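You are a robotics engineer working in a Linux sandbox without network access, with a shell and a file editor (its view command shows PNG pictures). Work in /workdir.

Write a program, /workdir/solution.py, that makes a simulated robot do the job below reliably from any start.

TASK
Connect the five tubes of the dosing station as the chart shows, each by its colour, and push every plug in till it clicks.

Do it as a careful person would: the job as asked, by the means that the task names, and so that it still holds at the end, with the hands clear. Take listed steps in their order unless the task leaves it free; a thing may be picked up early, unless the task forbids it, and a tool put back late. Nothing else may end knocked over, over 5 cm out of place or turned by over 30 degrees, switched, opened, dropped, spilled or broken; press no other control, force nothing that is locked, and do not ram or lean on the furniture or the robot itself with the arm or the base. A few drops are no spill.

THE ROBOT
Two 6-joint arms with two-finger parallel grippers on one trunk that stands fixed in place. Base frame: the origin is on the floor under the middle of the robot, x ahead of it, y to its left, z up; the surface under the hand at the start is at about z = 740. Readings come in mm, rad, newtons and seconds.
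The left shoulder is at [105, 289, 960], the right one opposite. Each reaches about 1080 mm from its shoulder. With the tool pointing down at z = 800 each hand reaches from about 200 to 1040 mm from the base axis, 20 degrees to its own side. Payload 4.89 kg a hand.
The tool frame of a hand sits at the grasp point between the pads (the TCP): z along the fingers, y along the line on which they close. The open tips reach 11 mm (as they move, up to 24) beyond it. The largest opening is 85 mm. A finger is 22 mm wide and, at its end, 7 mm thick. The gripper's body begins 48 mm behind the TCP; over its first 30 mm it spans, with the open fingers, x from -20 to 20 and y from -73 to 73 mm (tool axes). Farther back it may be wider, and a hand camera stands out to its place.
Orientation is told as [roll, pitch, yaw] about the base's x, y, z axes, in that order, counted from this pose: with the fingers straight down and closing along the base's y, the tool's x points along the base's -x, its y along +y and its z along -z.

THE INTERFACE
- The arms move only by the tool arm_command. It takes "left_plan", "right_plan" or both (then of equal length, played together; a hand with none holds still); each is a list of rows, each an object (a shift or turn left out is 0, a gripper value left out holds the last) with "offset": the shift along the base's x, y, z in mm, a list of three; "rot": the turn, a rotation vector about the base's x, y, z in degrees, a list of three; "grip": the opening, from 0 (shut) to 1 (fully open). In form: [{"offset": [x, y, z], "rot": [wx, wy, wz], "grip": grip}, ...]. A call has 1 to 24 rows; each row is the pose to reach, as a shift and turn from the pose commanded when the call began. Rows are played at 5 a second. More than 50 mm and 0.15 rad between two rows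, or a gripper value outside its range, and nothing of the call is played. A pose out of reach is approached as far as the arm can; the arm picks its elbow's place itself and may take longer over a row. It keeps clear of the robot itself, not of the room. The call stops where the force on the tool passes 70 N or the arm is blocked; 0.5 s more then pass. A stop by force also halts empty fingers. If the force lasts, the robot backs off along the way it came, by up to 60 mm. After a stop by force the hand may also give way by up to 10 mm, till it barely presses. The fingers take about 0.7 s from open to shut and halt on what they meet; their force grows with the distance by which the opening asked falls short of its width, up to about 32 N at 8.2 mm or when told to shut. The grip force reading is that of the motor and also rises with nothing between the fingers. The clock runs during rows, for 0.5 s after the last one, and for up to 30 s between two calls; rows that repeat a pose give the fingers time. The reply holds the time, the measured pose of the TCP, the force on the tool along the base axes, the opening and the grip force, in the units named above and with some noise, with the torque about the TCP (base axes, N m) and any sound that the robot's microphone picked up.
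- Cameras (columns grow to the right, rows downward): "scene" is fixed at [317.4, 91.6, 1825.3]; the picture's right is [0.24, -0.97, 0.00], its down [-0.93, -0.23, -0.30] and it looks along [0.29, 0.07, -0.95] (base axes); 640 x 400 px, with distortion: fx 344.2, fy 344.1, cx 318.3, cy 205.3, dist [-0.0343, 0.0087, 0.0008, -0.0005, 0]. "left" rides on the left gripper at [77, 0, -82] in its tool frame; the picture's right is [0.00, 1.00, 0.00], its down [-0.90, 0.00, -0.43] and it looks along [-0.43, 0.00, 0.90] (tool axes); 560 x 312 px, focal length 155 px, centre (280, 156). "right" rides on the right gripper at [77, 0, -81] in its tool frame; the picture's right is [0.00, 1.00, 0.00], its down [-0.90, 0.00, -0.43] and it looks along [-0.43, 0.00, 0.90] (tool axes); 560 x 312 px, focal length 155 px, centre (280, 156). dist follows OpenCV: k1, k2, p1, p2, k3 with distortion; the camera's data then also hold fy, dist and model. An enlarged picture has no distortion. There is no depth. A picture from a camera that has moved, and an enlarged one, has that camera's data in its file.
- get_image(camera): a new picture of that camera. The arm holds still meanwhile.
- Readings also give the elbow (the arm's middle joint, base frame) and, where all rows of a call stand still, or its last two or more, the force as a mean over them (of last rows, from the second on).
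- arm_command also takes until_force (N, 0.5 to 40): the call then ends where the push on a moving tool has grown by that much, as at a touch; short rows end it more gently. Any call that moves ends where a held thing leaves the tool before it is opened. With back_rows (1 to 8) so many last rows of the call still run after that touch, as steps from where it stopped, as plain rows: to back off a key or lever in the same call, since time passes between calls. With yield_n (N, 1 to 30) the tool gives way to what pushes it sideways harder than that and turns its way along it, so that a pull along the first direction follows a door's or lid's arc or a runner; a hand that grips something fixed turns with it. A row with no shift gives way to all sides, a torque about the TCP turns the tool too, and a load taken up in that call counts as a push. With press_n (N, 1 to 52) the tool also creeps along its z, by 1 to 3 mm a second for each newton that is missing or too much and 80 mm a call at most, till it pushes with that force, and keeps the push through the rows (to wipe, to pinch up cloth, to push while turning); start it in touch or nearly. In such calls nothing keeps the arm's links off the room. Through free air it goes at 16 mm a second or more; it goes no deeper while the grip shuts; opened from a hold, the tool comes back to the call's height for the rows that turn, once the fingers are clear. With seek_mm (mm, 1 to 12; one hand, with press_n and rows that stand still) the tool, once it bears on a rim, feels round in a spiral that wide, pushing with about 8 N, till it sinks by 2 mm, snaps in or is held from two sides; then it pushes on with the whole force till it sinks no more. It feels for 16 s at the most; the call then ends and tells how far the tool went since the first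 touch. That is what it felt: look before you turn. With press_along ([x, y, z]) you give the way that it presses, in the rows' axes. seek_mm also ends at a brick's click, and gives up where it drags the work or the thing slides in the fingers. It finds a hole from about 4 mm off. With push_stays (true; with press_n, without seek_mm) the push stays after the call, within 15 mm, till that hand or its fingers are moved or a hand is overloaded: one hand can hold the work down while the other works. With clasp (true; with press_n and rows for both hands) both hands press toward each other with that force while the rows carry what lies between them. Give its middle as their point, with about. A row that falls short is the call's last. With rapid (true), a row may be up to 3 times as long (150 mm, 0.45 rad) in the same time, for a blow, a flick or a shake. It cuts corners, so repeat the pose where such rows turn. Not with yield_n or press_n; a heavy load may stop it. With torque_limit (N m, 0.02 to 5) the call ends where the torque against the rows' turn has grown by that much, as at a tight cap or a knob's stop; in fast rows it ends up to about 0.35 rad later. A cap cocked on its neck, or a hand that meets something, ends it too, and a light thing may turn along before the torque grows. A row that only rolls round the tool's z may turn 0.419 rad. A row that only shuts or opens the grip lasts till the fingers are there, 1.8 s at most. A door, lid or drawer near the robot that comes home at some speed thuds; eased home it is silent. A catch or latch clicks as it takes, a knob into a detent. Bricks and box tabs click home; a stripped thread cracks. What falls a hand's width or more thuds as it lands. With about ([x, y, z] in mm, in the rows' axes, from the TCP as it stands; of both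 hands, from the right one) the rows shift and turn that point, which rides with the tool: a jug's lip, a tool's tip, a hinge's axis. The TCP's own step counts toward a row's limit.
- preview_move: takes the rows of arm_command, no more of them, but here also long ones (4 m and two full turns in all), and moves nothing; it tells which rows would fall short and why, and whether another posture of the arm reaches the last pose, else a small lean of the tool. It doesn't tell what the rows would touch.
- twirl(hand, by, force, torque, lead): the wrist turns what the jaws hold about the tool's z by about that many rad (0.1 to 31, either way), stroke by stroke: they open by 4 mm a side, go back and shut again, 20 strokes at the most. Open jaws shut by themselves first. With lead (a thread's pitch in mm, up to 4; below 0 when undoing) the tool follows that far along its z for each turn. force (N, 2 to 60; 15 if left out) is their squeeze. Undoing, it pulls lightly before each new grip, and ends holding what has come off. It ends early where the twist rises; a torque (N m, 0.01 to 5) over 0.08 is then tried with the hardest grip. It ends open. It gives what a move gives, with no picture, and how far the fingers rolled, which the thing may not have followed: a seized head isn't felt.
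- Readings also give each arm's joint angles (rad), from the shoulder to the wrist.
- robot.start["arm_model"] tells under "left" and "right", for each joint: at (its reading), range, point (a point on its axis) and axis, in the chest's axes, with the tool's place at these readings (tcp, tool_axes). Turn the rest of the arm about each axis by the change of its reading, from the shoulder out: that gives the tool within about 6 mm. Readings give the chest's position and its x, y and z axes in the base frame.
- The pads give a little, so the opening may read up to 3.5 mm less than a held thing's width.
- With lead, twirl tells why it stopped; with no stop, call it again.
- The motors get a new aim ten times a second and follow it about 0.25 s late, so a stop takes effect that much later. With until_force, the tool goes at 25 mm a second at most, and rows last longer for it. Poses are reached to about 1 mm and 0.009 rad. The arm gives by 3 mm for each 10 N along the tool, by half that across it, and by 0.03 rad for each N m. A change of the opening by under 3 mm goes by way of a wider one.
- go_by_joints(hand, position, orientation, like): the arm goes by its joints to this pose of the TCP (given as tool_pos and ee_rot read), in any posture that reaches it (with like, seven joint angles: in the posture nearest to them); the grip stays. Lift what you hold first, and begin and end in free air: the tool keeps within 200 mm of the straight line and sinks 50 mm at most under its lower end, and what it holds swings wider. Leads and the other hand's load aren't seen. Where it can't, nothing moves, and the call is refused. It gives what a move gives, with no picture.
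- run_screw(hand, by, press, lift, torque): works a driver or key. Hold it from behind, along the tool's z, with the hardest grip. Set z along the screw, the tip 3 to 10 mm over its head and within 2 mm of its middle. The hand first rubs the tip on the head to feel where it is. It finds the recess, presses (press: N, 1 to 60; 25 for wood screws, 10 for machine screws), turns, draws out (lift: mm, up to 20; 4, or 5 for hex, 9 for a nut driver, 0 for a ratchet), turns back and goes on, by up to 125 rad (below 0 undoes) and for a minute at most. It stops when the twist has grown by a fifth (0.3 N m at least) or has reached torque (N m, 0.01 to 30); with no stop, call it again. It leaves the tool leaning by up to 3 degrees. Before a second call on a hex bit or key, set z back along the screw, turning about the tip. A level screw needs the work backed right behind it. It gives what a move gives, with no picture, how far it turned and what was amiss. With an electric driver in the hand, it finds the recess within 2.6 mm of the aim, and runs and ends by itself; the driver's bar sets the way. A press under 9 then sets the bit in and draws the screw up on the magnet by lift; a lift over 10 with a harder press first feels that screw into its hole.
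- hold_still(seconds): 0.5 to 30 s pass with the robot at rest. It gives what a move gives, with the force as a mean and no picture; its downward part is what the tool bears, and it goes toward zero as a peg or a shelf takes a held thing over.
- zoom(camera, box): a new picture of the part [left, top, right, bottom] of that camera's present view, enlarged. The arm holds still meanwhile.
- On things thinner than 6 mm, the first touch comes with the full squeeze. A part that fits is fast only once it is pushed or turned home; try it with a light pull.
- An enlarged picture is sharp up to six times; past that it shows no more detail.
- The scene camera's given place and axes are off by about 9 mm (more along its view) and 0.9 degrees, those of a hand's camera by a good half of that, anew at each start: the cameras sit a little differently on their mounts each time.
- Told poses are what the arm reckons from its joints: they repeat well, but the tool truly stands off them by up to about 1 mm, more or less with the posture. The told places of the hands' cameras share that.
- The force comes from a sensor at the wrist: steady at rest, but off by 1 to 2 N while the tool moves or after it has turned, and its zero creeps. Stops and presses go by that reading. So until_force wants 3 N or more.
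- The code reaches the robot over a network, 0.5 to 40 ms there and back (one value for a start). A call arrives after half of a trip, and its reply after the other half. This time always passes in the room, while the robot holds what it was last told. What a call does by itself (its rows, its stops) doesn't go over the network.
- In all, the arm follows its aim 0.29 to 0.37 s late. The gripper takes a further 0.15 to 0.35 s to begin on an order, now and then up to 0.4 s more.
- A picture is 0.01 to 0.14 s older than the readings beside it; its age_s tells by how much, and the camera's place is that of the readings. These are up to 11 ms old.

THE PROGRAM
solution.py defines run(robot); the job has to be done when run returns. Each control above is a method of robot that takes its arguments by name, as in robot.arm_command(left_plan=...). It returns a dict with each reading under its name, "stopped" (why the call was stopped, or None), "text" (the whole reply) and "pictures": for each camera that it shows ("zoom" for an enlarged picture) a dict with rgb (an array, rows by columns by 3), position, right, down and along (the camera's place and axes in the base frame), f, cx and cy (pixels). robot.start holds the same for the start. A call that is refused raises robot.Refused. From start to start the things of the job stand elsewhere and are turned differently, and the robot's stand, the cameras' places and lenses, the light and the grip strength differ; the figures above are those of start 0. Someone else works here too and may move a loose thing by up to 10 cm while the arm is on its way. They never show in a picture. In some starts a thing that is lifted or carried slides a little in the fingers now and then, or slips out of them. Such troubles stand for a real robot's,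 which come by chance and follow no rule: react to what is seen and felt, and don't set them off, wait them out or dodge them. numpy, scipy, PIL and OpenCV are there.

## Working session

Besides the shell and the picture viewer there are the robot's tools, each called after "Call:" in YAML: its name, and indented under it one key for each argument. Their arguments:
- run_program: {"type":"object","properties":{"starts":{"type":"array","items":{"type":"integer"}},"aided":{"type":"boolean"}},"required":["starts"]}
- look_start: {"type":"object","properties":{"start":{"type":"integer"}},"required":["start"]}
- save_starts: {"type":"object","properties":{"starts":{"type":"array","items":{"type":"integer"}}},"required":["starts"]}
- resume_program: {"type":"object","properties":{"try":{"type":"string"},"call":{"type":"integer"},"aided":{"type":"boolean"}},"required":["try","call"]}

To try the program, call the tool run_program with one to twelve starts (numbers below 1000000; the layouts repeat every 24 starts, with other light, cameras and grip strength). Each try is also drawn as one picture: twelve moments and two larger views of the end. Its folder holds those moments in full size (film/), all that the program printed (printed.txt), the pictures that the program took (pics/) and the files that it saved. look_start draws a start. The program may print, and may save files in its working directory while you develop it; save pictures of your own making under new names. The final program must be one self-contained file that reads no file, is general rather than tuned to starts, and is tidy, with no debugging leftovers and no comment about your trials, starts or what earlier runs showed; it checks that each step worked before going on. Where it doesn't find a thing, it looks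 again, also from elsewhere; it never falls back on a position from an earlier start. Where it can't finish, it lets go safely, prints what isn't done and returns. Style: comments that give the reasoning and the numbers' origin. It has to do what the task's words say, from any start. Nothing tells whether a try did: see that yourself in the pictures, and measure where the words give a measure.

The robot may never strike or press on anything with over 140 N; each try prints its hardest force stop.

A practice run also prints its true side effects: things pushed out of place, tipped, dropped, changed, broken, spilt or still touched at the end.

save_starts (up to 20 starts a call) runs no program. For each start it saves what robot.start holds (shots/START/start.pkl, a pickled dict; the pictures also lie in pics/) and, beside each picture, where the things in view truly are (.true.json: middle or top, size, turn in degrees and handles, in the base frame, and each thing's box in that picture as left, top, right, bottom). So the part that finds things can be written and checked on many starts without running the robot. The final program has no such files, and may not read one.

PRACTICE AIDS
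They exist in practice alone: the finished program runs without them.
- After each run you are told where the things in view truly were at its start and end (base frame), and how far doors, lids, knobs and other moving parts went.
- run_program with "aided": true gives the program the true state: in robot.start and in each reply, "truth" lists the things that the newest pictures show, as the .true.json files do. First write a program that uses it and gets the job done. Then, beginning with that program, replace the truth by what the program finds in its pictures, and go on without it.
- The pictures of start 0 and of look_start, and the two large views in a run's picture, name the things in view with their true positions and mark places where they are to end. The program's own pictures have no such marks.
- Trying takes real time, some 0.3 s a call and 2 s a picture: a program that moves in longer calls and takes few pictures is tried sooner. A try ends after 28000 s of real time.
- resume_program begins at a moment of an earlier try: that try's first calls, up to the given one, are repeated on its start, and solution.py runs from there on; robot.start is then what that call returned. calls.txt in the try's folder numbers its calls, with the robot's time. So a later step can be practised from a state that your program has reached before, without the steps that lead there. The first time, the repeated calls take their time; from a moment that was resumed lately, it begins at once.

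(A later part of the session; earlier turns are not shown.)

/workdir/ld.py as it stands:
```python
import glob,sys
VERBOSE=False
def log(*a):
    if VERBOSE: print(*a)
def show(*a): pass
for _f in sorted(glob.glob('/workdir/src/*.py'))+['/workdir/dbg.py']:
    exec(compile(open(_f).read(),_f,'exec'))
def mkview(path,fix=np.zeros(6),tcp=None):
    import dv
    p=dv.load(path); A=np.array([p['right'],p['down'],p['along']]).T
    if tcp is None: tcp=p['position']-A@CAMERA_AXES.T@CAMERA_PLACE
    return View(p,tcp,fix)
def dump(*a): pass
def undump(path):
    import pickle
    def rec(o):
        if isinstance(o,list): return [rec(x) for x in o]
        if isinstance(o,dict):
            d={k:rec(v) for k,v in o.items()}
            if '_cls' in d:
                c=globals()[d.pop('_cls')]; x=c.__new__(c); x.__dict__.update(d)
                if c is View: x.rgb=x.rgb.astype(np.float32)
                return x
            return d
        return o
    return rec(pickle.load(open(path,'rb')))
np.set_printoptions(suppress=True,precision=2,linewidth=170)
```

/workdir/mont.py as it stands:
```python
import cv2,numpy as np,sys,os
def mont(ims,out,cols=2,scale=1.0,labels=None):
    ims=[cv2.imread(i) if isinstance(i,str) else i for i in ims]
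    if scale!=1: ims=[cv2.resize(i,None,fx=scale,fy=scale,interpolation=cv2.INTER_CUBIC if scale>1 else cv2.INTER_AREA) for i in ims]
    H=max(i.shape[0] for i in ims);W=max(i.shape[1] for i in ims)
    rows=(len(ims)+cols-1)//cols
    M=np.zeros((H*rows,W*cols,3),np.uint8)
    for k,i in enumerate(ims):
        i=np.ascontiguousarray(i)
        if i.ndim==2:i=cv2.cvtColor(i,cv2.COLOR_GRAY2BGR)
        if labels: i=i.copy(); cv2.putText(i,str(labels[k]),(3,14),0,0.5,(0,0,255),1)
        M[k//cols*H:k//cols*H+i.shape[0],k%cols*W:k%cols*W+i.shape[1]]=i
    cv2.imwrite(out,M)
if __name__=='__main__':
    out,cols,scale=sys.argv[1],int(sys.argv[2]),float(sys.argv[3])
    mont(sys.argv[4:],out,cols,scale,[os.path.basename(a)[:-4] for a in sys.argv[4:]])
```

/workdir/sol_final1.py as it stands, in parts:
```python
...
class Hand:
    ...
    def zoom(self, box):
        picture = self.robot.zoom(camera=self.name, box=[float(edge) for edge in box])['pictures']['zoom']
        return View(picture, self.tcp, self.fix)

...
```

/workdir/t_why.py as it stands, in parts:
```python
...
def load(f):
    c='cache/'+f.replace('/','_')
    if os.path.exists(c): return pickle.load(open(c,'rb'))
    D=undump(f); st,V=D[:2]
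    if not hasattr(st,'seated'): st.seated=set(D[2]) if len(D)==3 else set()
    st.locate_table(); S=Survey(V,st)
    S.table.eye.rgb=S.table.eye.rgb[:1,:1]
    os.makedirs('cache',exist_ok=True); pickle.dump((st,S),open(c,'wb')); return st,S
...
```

View /workdir/runs/020_start208/film.png

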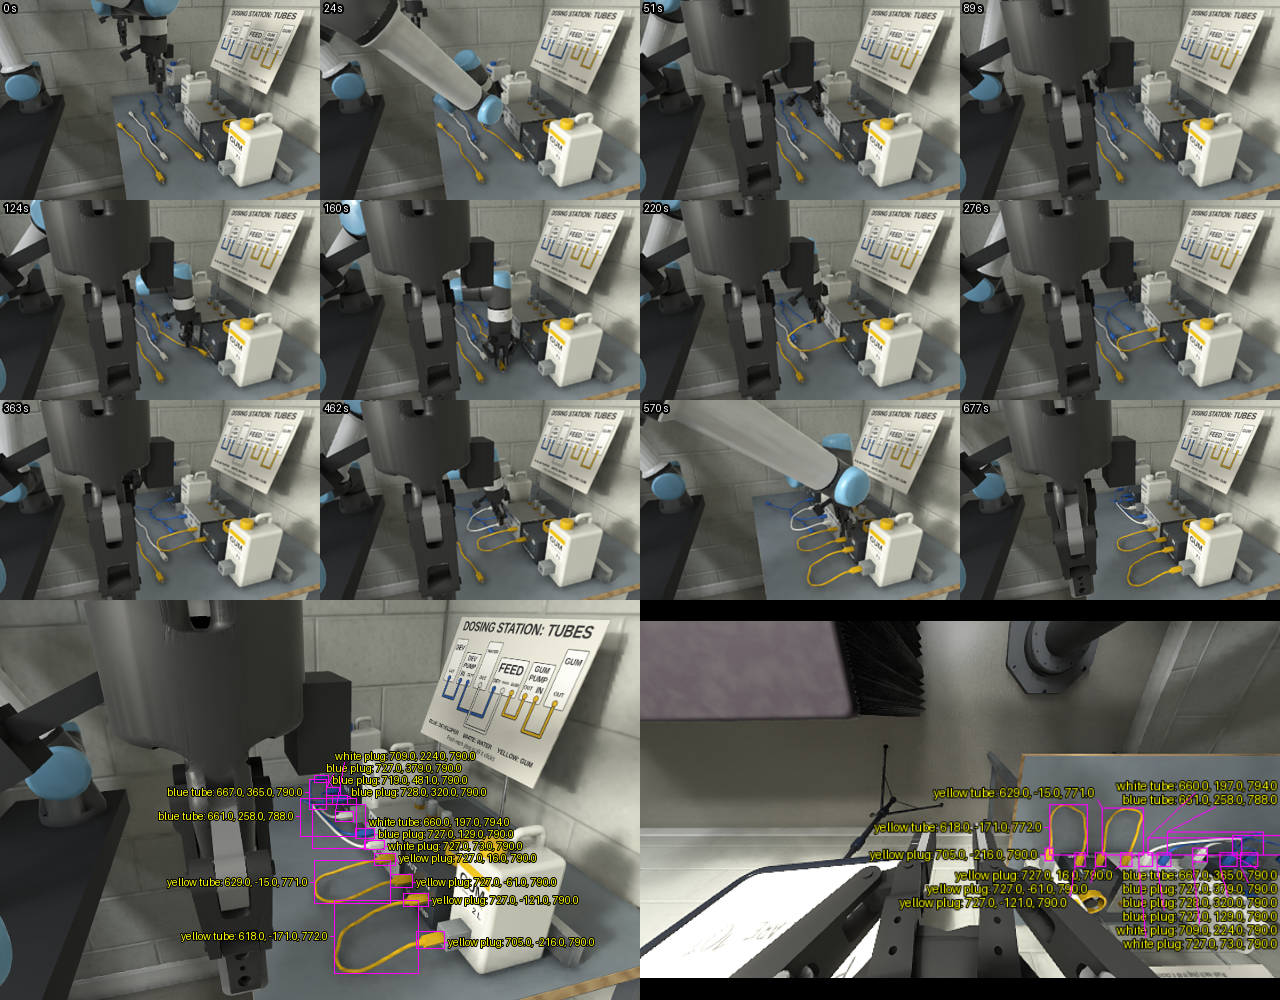

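View /workdir/runs/020_start207/film.png

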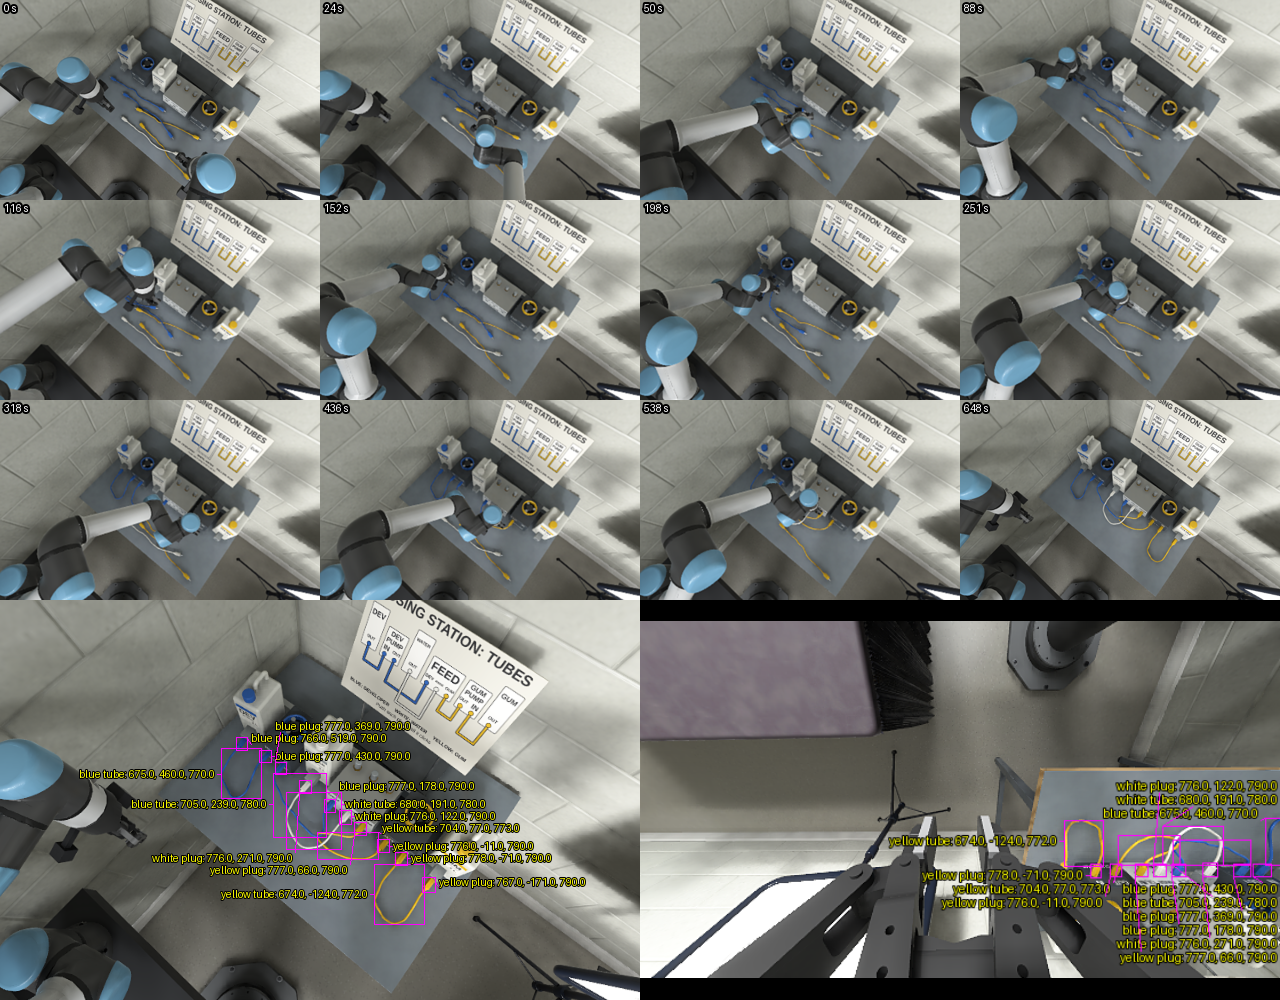

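```bash
cd /workdir && ls runs/020_start207 runs/020_start207/film | head -40; ls runs/020_start207/pics | wc -l; head -c 1500 runs/020_start207/calls.txt; echo; grep -n -i -E "stopp|left the|slip|force" runs/020_start207/calls.txt | head -20 | cut -c1-300
```

```text
runs/020_start207:
calls.txt
film
film.png
pics
printed.txt
solution.py

runs/020_start207/film:
00_0s.png
01_24s.png
02_50s.png
03_88s.png
04_116s.png
05_152s.png
06_198s.png
07_251s.png
08_318s.png
09_436s.png
10_538s.png
11_648s.png
248
1 2.9 s arm_command
2 4.5 s arm_command
3 4.5 s zoom
4 6.5 s arm_command
5 7.5 s arm_command
6 11.5 s arm_command
7 11.5 s zoom
8 12.8 s arm_command
9 12.8 s zoom
10 15.5 s arm_command
11 15.6 s zoom
12 18.2 s arm_command
13 18.3 s zoom
14 21.0 s arm_command
15 21.0 s zoom
16 24.1 s arm_command
17 24.1 s zoom
18 27.0 s arm_command
19 27.0 s zoom
20 30.1 s arm_command
21 30.1 s zoom
22 33.8 s arm_command
23 33.8 s zoom
24 36.5 s arm_command
25 36.5 s zoom
26 38.2 s arm_command
27 38.2 s zoom
28 41.5 s arm_command
29 43.3 s arm_command
30 46.4 s arm_command
31 46.4 s zoom
32 47.7 s arm_command
33 47.7 s zoom
34 50.4 s arm_command
35 50.4 s zoom
36 53.1 s arm_command
37 53.1 s zoom
38 55.8 s arm_command
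39 55.8 s zoom
40 59.1 s arm_command
41 59.1 s zoom
42 61.6 s arm_command
43 61.6 s zoom
44 63.5 s arm_command
45 63.5 s zoom
46 65.4 s arm_command
47 65.4 s zoom
48 67.3 s arm_command
49 67.3 s zoom
50 71.3 s arm_command
51 71.3 s zoom
52 71.3 s zoom
53 71.3 s zoom
54 71.4 s zoom
55 83.0 s arm_command
56 83.0 s zoom
57 86.2 s arm_command
58 86.2 s zoom
59 88.2 s arm_command
60 90.0 s arm_command
61 91.4 s arm_command
62 96.6 s arm_command
63 98.4 s arm_command
64 101.1 s arm_command
65 101.1 s zoom
66 103.1 s arm_command
67 103.1 s zoom
68 104.3 s arm_command
69 107.5 s arm_command
70 110.1 s arm_command
71 111.0 s arm_command
72 112.8 s arm_command
73 113.9 s arm_command
74 116.5 s arm_command
75 116.5 s zoom
76 116.5 s zoom
77 116.5 s zoom
78 116.6 s zoom
79 127.7 s arm_comman
```

```bash
cd /workdir && ls runs/020_start208/pics/*.png | tail -6; python - <<'E'
from PIL import Image
import glob
fs=sorted(glob.glob('runs/020_start208/pics/*.png'))[-4:]
ims=[Image.open(f) for f in fs]
print([i.size for i in ims])
w,h=ims[0].size
o=Image.new('RGB',(2*w,2*h))
for k,i in enumerate(ims): o.paste(i,((k%2)*w,(k//2)*h))
o.save('end208.png')
E
awk '{print}' runs/020_start207/calls.txt | awk '{printf "%s:%s:%s ", $1,$2,substr($4,1,1)} END {print ""}' | fold -w 220
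```

```text
runs/020_start208/pics/382_zoom.png
runs/020_start208/pics/384_zoom.png
runs/020_start208/pics/393_zoom.png
runs/020_start208/pics/394_zoom.png
runs/020_start208/pics/395_zoom.png
runs/020_start208/pics/396_zoom.png
[(560, 312), (560, 312), (560, 312), (560, 312)]
1:2.9:a 2:4.5:a 3:4.5:z 4:6.5:a 5:7.5:a 6:11.5:a 7:11.5:z 8:12.8:a 9:12.8:z 10:15.5:a 11:15.6:z 12:18.2:a 13:18.3:z 14:21.0:a 15:21.0:z 16:24.1:a 17:24.1:z 18:27.0:a 19:27.0:z 20:30.1:a 21:30.1:z 22:33.8:a 23:33.8:z 24:3
6.5:a 25:36.5:z 26:38.2:a 27:38.2:z 28:41.5:a 29:43.3:a 30:46.4:a 31:46.4:z 32:47.7:a 33:47.7:z 34:50.4:a 35:50.4:z 36:53.1:a 37:53.1:z 38:55.8:a 39:55.8:z 40:59.1:a 41:59.1:z 42:61.6:a 43:61.6:z 44:63.5:a 45:63.5:z 46:6
5.4:a 47:65.4:z 48:67.3:a 49:67.3:z 50:71.3:a 51:71.3:z 52:71.3:z 53:71.3:z 54:71.4:z 55:83.0:a 56:83.0:z 57:86.2:a 58:86.2:z 59:88.2:a 60:90.0:a 61:91.4:a 62:96.6:a 63:98.4:a 64:101.1:a 65:101.1:z 66:103.1:a 67:103.1:z 
68:104.3:a 69:107.5:a 70:110.1:a 71:111.0:a 72:112.8:a 73:113.9:a 74:116.5:a 75:116.5:z 76:116.5:z 77:116.5:z 78:116.6:z 79:127.7:a 80:127.8:z 81:131.0:a 82:131.0:z 83:132.9:a 84:134.8:a 85:136.2:a 86:144.7:a 87:150.6:a 
88:150.6:z 89:152.4:a 90:152.4:z 91:153.6:a 92:156.6:a 93:159.3:a 94:160.1:a 95:161.9:a 96:163.0:a 97:165.5:a 98:165.5:z 99:165.6:z 100:165.6:z 101:165.6:z 102:176.3:a 103:176.3:z 104:179.5:a 105:179.5:z 106:181.4:a 107:
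183.2:a 108:184.7:a 109:186.6:a 110:191.2:a 111:192.8:a 112:195.7:a 113:195.7:z 114:197.7:a 115:197.7:z 116:198.9:a 117:201.9:a 118:204.5:a 119:205.4:a 120:207.2:a 121:208.2:a 122:210.5:a 123:210.5:z 124:210.5:z 125:210.
5:z 126:210.6:z 127:222.2:a 128:222.3:z 129:225.4:a 130:225.4:z 131:227.4:a 132:229.2:a 133:230.8:a 134:236.7:a 135:239.2:a 136:242.3:a 137:242.3:z 138:244.2:a 139:244.2:z 140:245.4:a 141:248.4:a 142:251.1:a 143:251.9:a 
144:253.8:a 145:254.8:a 146:256.8:a 147:256.9:z 148:256.9:z 149:256.9:z 150:256.9:z 151:269.0:a 152:271.5:a 153:273.4:a 154:275.6:a 155:278.6:a 156:279.7:a 157:281.7:a 158:283.2:a 159:284.2:a 160:285.6:a 161:289.1:a 162:
289.1:z 163:289.1:z 164:289.1:z 165:289.1:z 166:297.7:a 167:297.7:z 168:300.9:a 169:300.9:z 170:302.8:a 171:304.6:a 172:306.0:a 173:311.2:a 174:313.0:a 175:315.7:a 176:315.7:z 177:317.8:a 178:317.9:z 179:319.1:a 180:322.
4:a 181:324.8:a 182:325.6:a 183:327.5:a 184:328.5:a 185:330.8:a 186:330.8:z 187:330.8:z 188:330.8:z 189:330.8:z 190:342.2:a 191:344.8:a 192:346.6:a 193:348.9:a 194:353.0:a 195:356.2:a 196:357.6:a 197:358.6:a 198:360.1:a 
199:362.3:a 200:362.3:z 201:362.4:z 202:362.4:z 203:362.4:z 204:371.1:a 205:371.1:z 206:374.2:a 207:374.3:z 208:376.2:a 209:378.0:a 210:379.5:a 211:387.5:a 212:394.6:a 213:396.0:a 214:397.4:a 215:398.5:a 216:399.9:a 217:
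403.3:a 218:403.4:z 219:405.4:a 220:405.4:z 221:405.5:z 222:405.5:z 223:405.5:z 224:413.6:a 225:413.6:z 226:416.8:a 227:416.8:z 228:418.7:a 229:420.5:a 230:421.9:a 231:430.1:a 232:435.7:a 233:435.7:z 234:437.6:a 235:437.
6:z 236:438.7:a 237:442.0:a 238:444.6:a 239:445.4:a 240:447.1:a 241:448.1:a 242:450.4:a 243:450.4:z 244:450.4:z 245:450.4:z 246:450.4:z 247:459.3:a 248:459.3:z 249:462.6:a 250:462.6:z 251:464.5:a 252:466.4:a 253:467.8:a 
254:474.5:a 255:477.9:a 256:481.3:a 257:481.3:z 258:483.2:a 259:483.2:z 260:484.4:a 261:487.5:a 262:490.1:a 263:490.9:a 264:493.0:a 265:494.0:a 266:496.1:a 267:496.1:z 268:496.1:z 269:496.1:z 270:496.1:z 271:505.1:a 272:
505.1:z 273:508.3:a 274:508.3:z 275:510.3:a 276:512.1:a 277:513.5:a 278:520.1:a 279:523.2:a 280:527.5:a 281:527.5:z 282:529.5:a 283:529.5:z 284:530.6:a 285:533.7:a 286:536.3:a 287:537.5:a 288:538.4:a 289:540.4:a 290:541.
5:a 291:543.5:a 292:543.5:z 293:543.5:z 294:543.6:z 295:543.6:z 296:549.2:a 297:553.1:a 298:553.1:z 299:556.2:a 300:556.3:z 301:558.3:a 302:560.1:a 303:561.8:a 304:568.5:a 305:571.8:a 306:575.8:a 307:575.8:z 308:577.7:a 
309:577.7:z 310:578.9:a 311:582.1:a 312:584.6:a 313:585.4:a 314:587.3:a 315:588.3:a 316:591.5:a 317:594.6:a 318:594.7:z 319:594.7:z 320:594.7:z 321:594.7:z 322:602.8:a 323:602.8:z 324:606.0:a 325:606.0:z 326:607.9:a 327:
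609.7:a 328:611.4:a 329:618.4:a 330:622.2:a 331:626.9:a 332:626.9:z 333:629.0:a 334:629.0:z 335:630.1:a 336:633.4:a 337:636.0:a 338:636.8:a 339:638.7:a 340:639.7:a 341:642.2:a 342:642.2:z 343:642.2:z 344:642.2:z 345:642.
2:z 346:647.7:a 
```

View /workdir/end208.png

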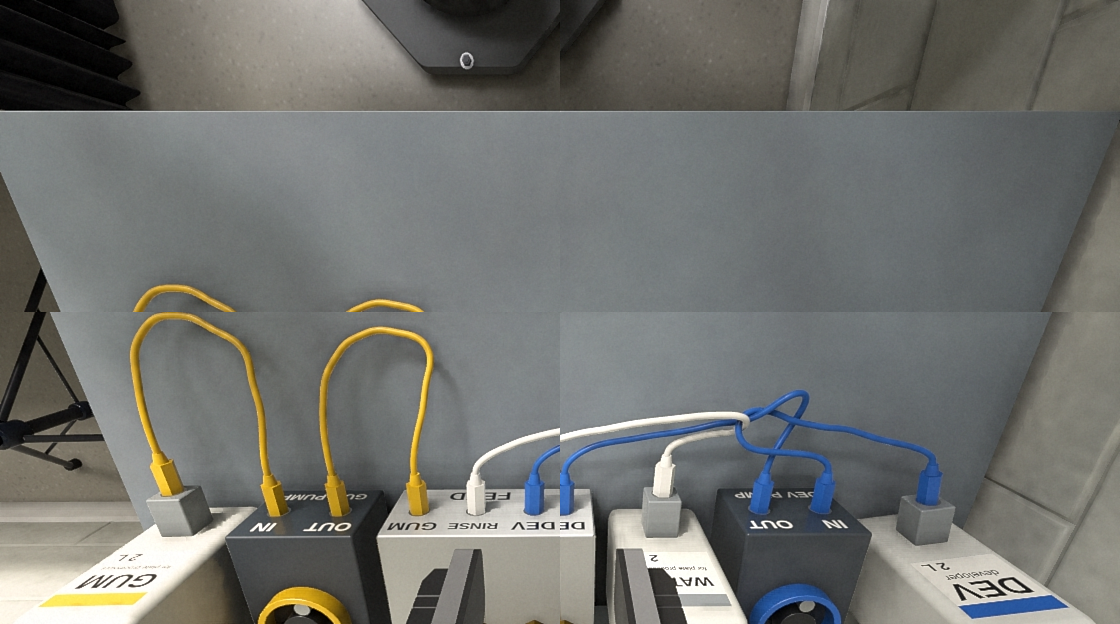

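```bash
cd /workdir; ls; ls src; cat build.py; cat t_plan.py; cat maps.py | head -70
```

```text
an.py
an2.py
an3.py
build.py
cache
dbg.py
dbg_run.py
dv.py
ed.py
end208.png
fix.pkl
held.pkl
ld.py
lg.sh
lib0.py
maps.py
mk_held.py
mont.py
nud.py
pics
runs
shots
sol_final1.py
sol_run011.py
sol_run012.py
sol_run016.py
solution.py
src
src_run011
src_run012
src_run016
start0
t_bulk.py
t_cal.py
t_dim.py
t_fit.py
t_h2.py
t_h3.py
t_held.py
t_held2.py
t_lead.py
t_map.py
t_moved.py
t_moved2.py
t_plan.py
t_r.py
t_wall.py
t_why.py
t_why2.py
v
v_all.py
x_fault.py
x_hook.py
x_wall.py
00_head.py
10_geom.py
20_holes.py
25_station.py
30_table.py
32_survey.py
35_fit.py
40_hand.py
45_plugging.py
50_setup.py
55_plan.py
60_job.py
import glob,sys,re
final='final' in sys.argv
parts=[open(f).read().rstrip('\n') for f in sorted(glob.glob('/workdir/src/*.py'))]
if not final: parts.insert(1,open('/workdir/dbg_run.py').read()+'\n\n'+open('/workdir/dbg.py').read())
parts+=[open(a).read() for a in sys.argv[1:] if a.endswith('.py')]
s='\n\n\n'.join(parts)+'\n'
if final: s=''.join(l for l in s.splitlines(True) if not l.rstrip().endswith('#DBG'))
compile(s,'solution.py','exec'); open('/workdir/solution.py','w').write(s); print(len(s.splitlines()),'lines')
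from ld import *
from mont import mont
import time,sys
class R:
    start={k+'_'+n:v for k in('left','right') for n,v in dict(tool_pos=[500,0,1100],ee_rot=[0,0,0],ft_force=[0,0,0],opening=85).items()}
ims=[]
for f in sys.argv[1:]:
    D=undump(f); st,V=D[:2]
    if not hasattr(st,'seated'): st.seated=set(D[2]) if len(D)==3 else set()
    st.locate_table()
    S=Survey(V,st); H=Hand(R,'left'),Hand(R,'right'); P=Planner(S,st,H,H[0]); marks=[]; out=[]
    for c,tube,sock in P.tasks():
        g=P.grip(tube,sock,[])
        if g[1]: marks.append(finger_marks(g[1][1],25)); out.append('%d+%d%s'%(c,g[0],g[1][0].name[0]))
        else:
            t=time.time(); s=P.shift(tube,sock,[]); out.append('%d S%.0f(%.0fs)'%(c,s.cost if s else -1,time.time()-t))
            if s: marks+=[np.vstack([finger_marks(s.pose,s.opening),finger_marks(s.way[-1],1)])]
    print(f[5:-11],*out,sep=', ')
    ims.append(draw_map(S,marks))
mont(ims,'v/a.png',2,0.75)
import sys,glob
from mont import mont
F=[]
for a in sys.argv[2:]:
    s,*r=a.split(':'); G=sorted(glob.glob('runs/%s_start%s/*_map.jpg'%(sys.argv[1],s)))
    F+=G[int(r[0]):int(r[1])] if r else G
mont(F,'v/a.png',3,0.55,[f.split('start')[1][:-8] for f in F])
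```

```bash
cd /workdir && python - <<'E'
from PIL import Image, ImageDraw
import glob
runs=sorted(glob.glob('runs/019_start*')+glob.glob('runs/020_start*'))
W,H=440,130
o=Image.new('RGB',(3*W,8*H))
for n,r in enumerate(runs):
    fs=sorted(glob.glob(r+'/pics/*zoom.png'))[-2:]
    a,b=[Image.open(f) for f in fs]
    im=Image.new('RGB',(1090,312)); im.paste(a,(0,0)); im.paste(b,(530,0))
    im=im.crop((90,0,1030,260)).resize((W,H),Image.LANCZOS)
    ImageDraw.Draw(im).text((3,3),r[-3:],fill=(255,0,0))
    o.paste(im,((n%3)*W,(n//3)*H))
o.save('ends_019_020.png')
E
```

```text
(no output)
```

View /workdir/ends_019_020.png

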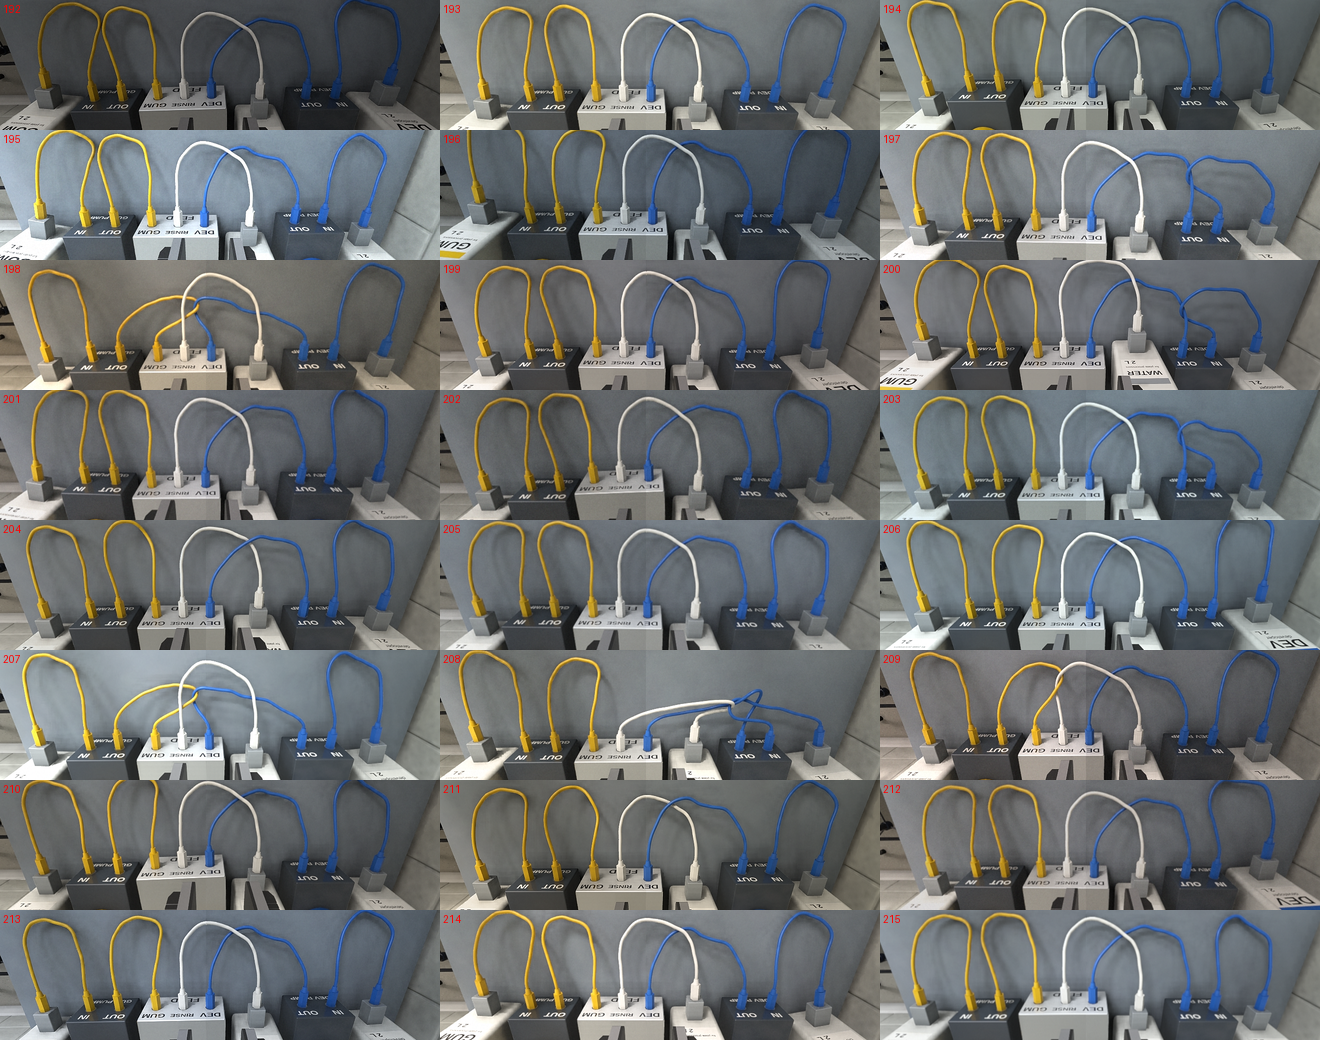

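```bash
cd /workdir && cat > sv.py <<'E'
# sv.py RUN start[:from:to]...  -> v/a.png : rough top views of each survey, from the saved zooms
import glob,sys,json,numpy as np,cv2
from PIL import Image, ImageDraw
def surveys(r):
    fs=sorted(glob.glob(r+'/pics/*zoom.png')); n=[int(f.split('/')[-1][:3]) for f in fs]; out=[];i=0
    while i<len(fs)-3:
        if n[i+3]-n[i]==3: out.append(fs[i:i+4]); i+=4
        else: i+=1
    return out
def top(fs,s=0.42):
    J=[json.load(open(f[:-4]+'.json')) for f in fs]
    eye=np.array(J[0]['position']); X,Y=np.mgrid[eye[0]+250:eye[0]-105:-1/s,eye[1]+460:eye[1]-460:-1/s]
    P=np.stack([X,Y,0*X+748],-1); out=np.zeros(X.shape+(3,),np.uint8)
    for f,j in zip(fs,J):
        im=np.array(Image.open(f).convert('RGB')); im=cv2.GaussianBlur(im,(0,0),.8); q=(P-j['position'])@np.array([j['right'],j['down'],j['along']]).T
        u=(j['cx']+j['f']*q[...,0]/q[...,2]).astype(np.float32); v=(j['cy']+j['f']*q[...,1]/q[...,2]).astype(np.float32)
        m=(u>0)&(u<559)&(v>0)&(v<311); out[m]=cv2.remap(im,u,v,1)[m]
    return Image.fromarray(np.clip(out*(125/np.median(out)),0,255).astype(np.uint8))
if __name__=='__main__':
    ims=[]
    for a in sys.argv[1:]:
        s,*r=a.split(':'); d=sorted(glob.glob('runs/*_start%s'%s))[-1]; S=list(enumerate(surveys(d)))
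        for k,fs in (S[int(r[0]):int(r[1])] if r else S):
            im=top(fs); ImageDraw.Draw(im).text((3,im.size[1]-12),'%s/%d'%(s,k),fill=(255,0,0)); ims.append(im)
    W,H=ims[0].size; o=Image.new('RGB',(4*W,(len(ims)+3)//4*H))
    for n,im in enumerate(ims): o.paste(im,((n%4)*W,(n//4)*H))
    o.save('v/a.png')
E
python sv.py 197:0:8 198:2:10 208:0:12; cat x_hook.py; cat dbg_run.py; cat dbg.py; cat ld.py
```

```text
def run(robot):
    h = Hand(robot, 'left')
    def pic(n):
        im = robot.get_image(camera='left')['pictures']['left']['rgb']
        cv2.imwrite('x%d.jpg' % n, np.asarray(im, np.uint8)[:, :, ::-1])
    low = h.pose.copy(); low[2] = 783
    for n, w in enumerate((16, 30, 45, 60, 85)):
        h.follow([low], step=10)
        h.grip(w); pic(2 * n)
        h.follow([backed(h.pose, 55)]); pic(2 * n + 1)
        h.grip(0)
        print(w, h.opening, h.force)
        if h.opening < 2: break
import pickle as _pickle, time as _time
VERBOSE = False
np.set_printoptions(suppress=True, precision=2, linewidth=200)
_LOG = open('log.txt', 'w')
_T0 = _time.time()
_N = [0]
def log(*a):
    print('%5.0f' % (_time.time() - _T0), *a, file=_LOG, flush=True)
def show(name, im):
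    _N[0] += 1
    cv2.imwrite('d%03d_%s.jpg' % (_N[0], name), im)
    log('   picture d%03d_%s' % (_N[0], name))
def _plain(o):
    if isinstance(o, (list, tuple)): return [_plain(x) for x in o]
    if isinstance(o, dict): return {k: _plain(v) for k, v in o.items()}
    if type(o).__name__ == 'View': return dict(_cls='View', **{**o.__dict__, 'rgb': o.rgb.astype(np.uint8)})
    if type(o).__name__ in ('Station', 'Unit', 'Plug', 'Tube'): return dict(_cls=type(o).__name__, **_plain(o.__dict__))
    return o
def dump(name, o):
    _N[0] += 1
    _pickle.dump(_plain(o), open('d%03d_%s.pkl' % (_N[0], name), 'wb'))
    log('   dump d%03d_%s' % (_N[0], name))
def draw_map(survey, marks=()):
    m, tubes = survey.table, survey.tubes + survey.loops
    im = np.clip(m.relative * 110, 0, 255).astype(np.uint8)[:, :, ::-1].copy()
    def px(p): return np.round(m.cell(np.asarray(p, float))[..., ::-1]).astype(np.int32)
    for t in tubes:
        cv2.polylines(im, [px(t.path)], False, (0, 0, 255), 1)
        for p in t.plugs:
            if p: cv2.arrowedLine(im, tuple(map(int, px(p.at(-15)))), tuple(map(int, px(p.at(30)))), (0, 255, 0) if not p.socket else (255, 0, 255), 1, tipLength=0.2)
    for p in survey.clutter:
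        cv2.circle(im, tuple(map(int, px(p[:3]))), 1, (255, 0, 255), -1)
    for a in marks:
        cv2.polylines(im, [px(a)], False, (255, 255, 0), 1)
    return im[::-1, ::-1].copy()


def draw_fit(view, plug, holes=()):
    im = view.rgb.astype(np.uint8)[:, :, ::-1].copy()
    if plug is not None:
        pts, _, outer, _ = plug_outline(plug, view)
        for p, o in zip(view.project(plug.middle + pts @ plug.axes.T), outer):
            cv2.circle(im, tuple(map(int, np.round(p))), 1, (0, 0, 255) if o else (0, 255, 0), -1)
        cv2.drawMarker(im, tuple(map(int, np.round(view.project(plug.at(NOZZLE_END))))), (255, 0, 255), cv2.MARKER_CROSS, 8)
    for h in holes:
        cv2.drawMarker(im, tuple(map(int, np.round(view.project(h)))), (0, 255, 255), cv2.MARKER_TILTED_CROSS, 8)
    return im


def finger_marks(pose, opening):
    h = opening / 2 + FINGER_THICK
    return np.array([pose[:3] + tool_axes(pose) @ [x, y, FINGER_TIP] for x, y in ((-11, -h), (-11, h), (11, h), (25, 0), (11, -h), (-11, -h))])
import glob,sys
VERBOSE=False
def log(*a):
    if VERBOSE: print(*a)
def show(*a): pass
for _f in sorted(glob.glob('/workdir/src/*.py'))+['/workdir/dbg.py']:
    exec(compile(open(_f).read(),_f,'exec'))
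def mkview(path,fix=np.zeros(6),tcp=None):
    import dv
    p=dv.load(path); A=np.array([p['right'],p['down'],p['along']]).T
    if tcp is None: tcp=p['position']-A@CAMERA_AXES.T@CAMERA_PLACE
    return View(p,tcp,fix)
def dump(*a): pass
def undump(path):
    import pickle
    def rec(o):
        if isinstance(o,list): return [rec(x) for x in o]
        if isinstance(o,dict):
            d={k:rec(v) for k,v in o.items()}
            if '_cls' in d:
                c=globals()[d.pop('_cls')]; x=c.__new__(c); x.__dict__.update(d)
                if c is View: x.rgb=x.rgb.astype(np.float32)
                return x
            return d
        return o
    return rec(pickle.load(open(path,'rb')))
np.set_printoptions(suppress=True,precision=2,linewidth=170)
```

View /workdir/v/a.png

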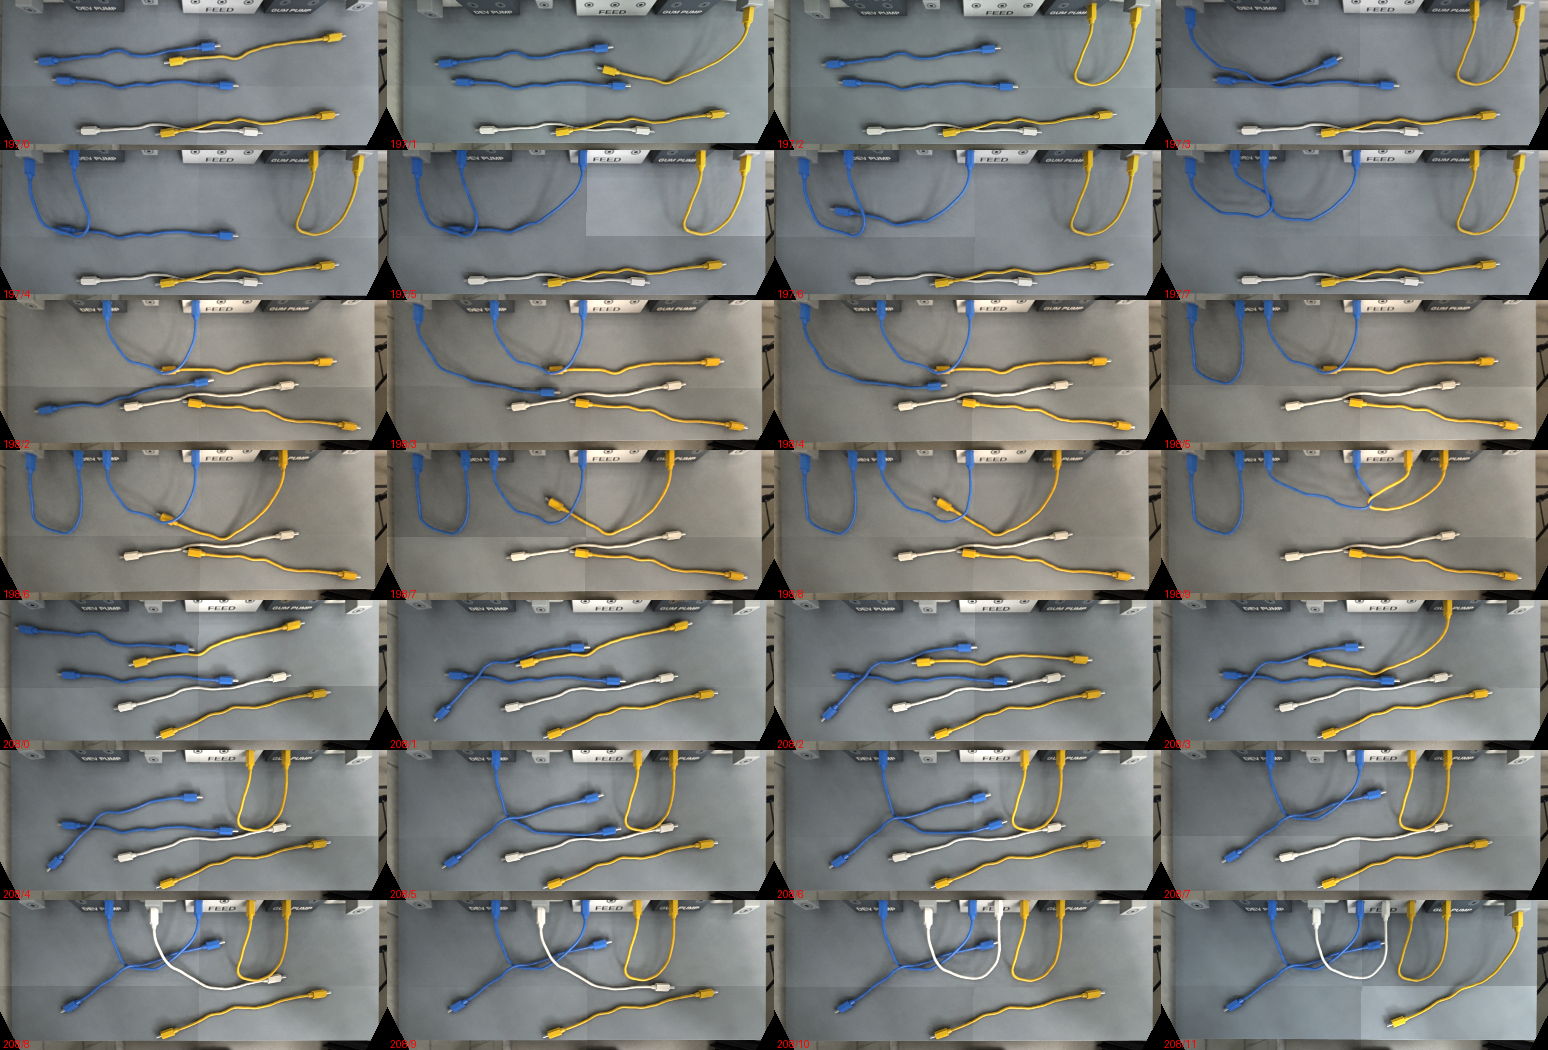

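```bash
cd /workdir && python - <<'E'
from sv import *
for s in (200,203,207,209):
    d=sorted(glob.glob('runs/*_start%s'%s))[-1]; print(s,len(surveys(d)))
E
python sv.py 200:2:10 203:0:8 207:4:8 209:3:11; cat an.py | head -30; grep -n "DBG" src/60_job.py src/55_plan.py | cut -c1-220
```

```text
200 13
203 16
207 14
209 14
import sys,re,glob,numpy as np
np.set_printoptions(suppress=True,precision=2,linewidth=170)
A={k:[] for k in('far','near','held1','held2','hole1','hole2','w','room')}
for d in sorted(glob.glob('runs/%s_start*'%sys.argv[1]),key=lambda d:int(d.split('start')[1])):
    out=[];k=h=o=0
    for l in open(d+'/log.txt'):
        t=l.split()[0] if l.split() else ''
        if ' SEAT ' in l: m=re.search(r'SEAT (\w)\w+ (.*) Plug',l); out.append(m[1]+':'+''.join(w[0] for w in m[2].split())); k=h=o=0
        elif 'CLINGS' in l: out.append('CLINGS')
        elif ' SHIFT ' in l: out.append('<shift %s>'%l.split()[2])
        elif 'TROUBLE' in l: out.append('[!%s %s]'%(t,l.split('TROUBLE')[1].strip()[:34]))
        elif 'seek_mm' in l: out.append('(seek %s)'%t)
        elif 'doubtful' in l and '[]' not in l: out.append('(?%s %s)'%(t,l.split('doubtful')[1].strip()))
        elif ' seen ' in l: A['far' if k==0 else 'near'].append(float(re.search(r'score=([\d.]+)',l)[1])); k+=1
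        elif ' held ' in l: A['held1' if h==0 else 'held2'].append(float(re.search(r'score=([\d.]+)',l)[1])); h+=1
        elif 'hole off' in l: A['hole1' if o==0 else 'hole2'].append(np.linalg.norm(np.array(re.search(r'\[(.*)\]',l)[1].split(),float))); o+=1
        elif ' room ' in l: A['room'].append(float(l.split()[-1]))
        elif 'rows' in l and re.search('thud|crack|fell|left the|blocked|slip',l): out.append('{%s %s}'%(t,l.split(' w ')[1].strip()[:60]))
    print(d[5:],' '.join(out))
for k,v in A.items():
    if v: print(k,len(v),np.percentile(v,[0,2,10,50,90,100]))
src/60_job.py:42:        log('edges', station.front, station.left, station.right)  #DBG
src/60_job.py:59:        dump('survey', (station, views))  #DBG
src/60_job.py:65:        log('doubtful', survey.doubtful(), 'loops', [round(loop.cost) for loop in survey.loops])  #DBG
src/60_job.py:79:        log('options', [(round(o[0]), o[2], bool(o[3])) for o in options])  #DBG
src/60_job.py:87:                log('SEAT', hand.name, socket, tube.plugs[0], pose)  #DBG
src/60_job.py:88:                show('map', draw_map(survey, [finger_marks(pose, PLUG_OPENING)]))  #DBG
src/60_job.py:93:                log('SHIFT', '%d%s' % (pinch.cost, 'n' * int(pinch.shut_to > 5)), pinch.hand.name, socket, pinch.pose, pinch.way[-1], pinch.opening)  #DBG
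src/60_job.py:94:                show('map', draw_map(survey, [finger_marks(pinch.pose, pinch.opening), finger_marks(pinch.way[-1], 8)]))  #DBG
src/60_job.py:98:        show('map', draw_map(survey))  #DBG
src/60_job.py:113:                log('TROUBLE', trouble)  #DBG
```

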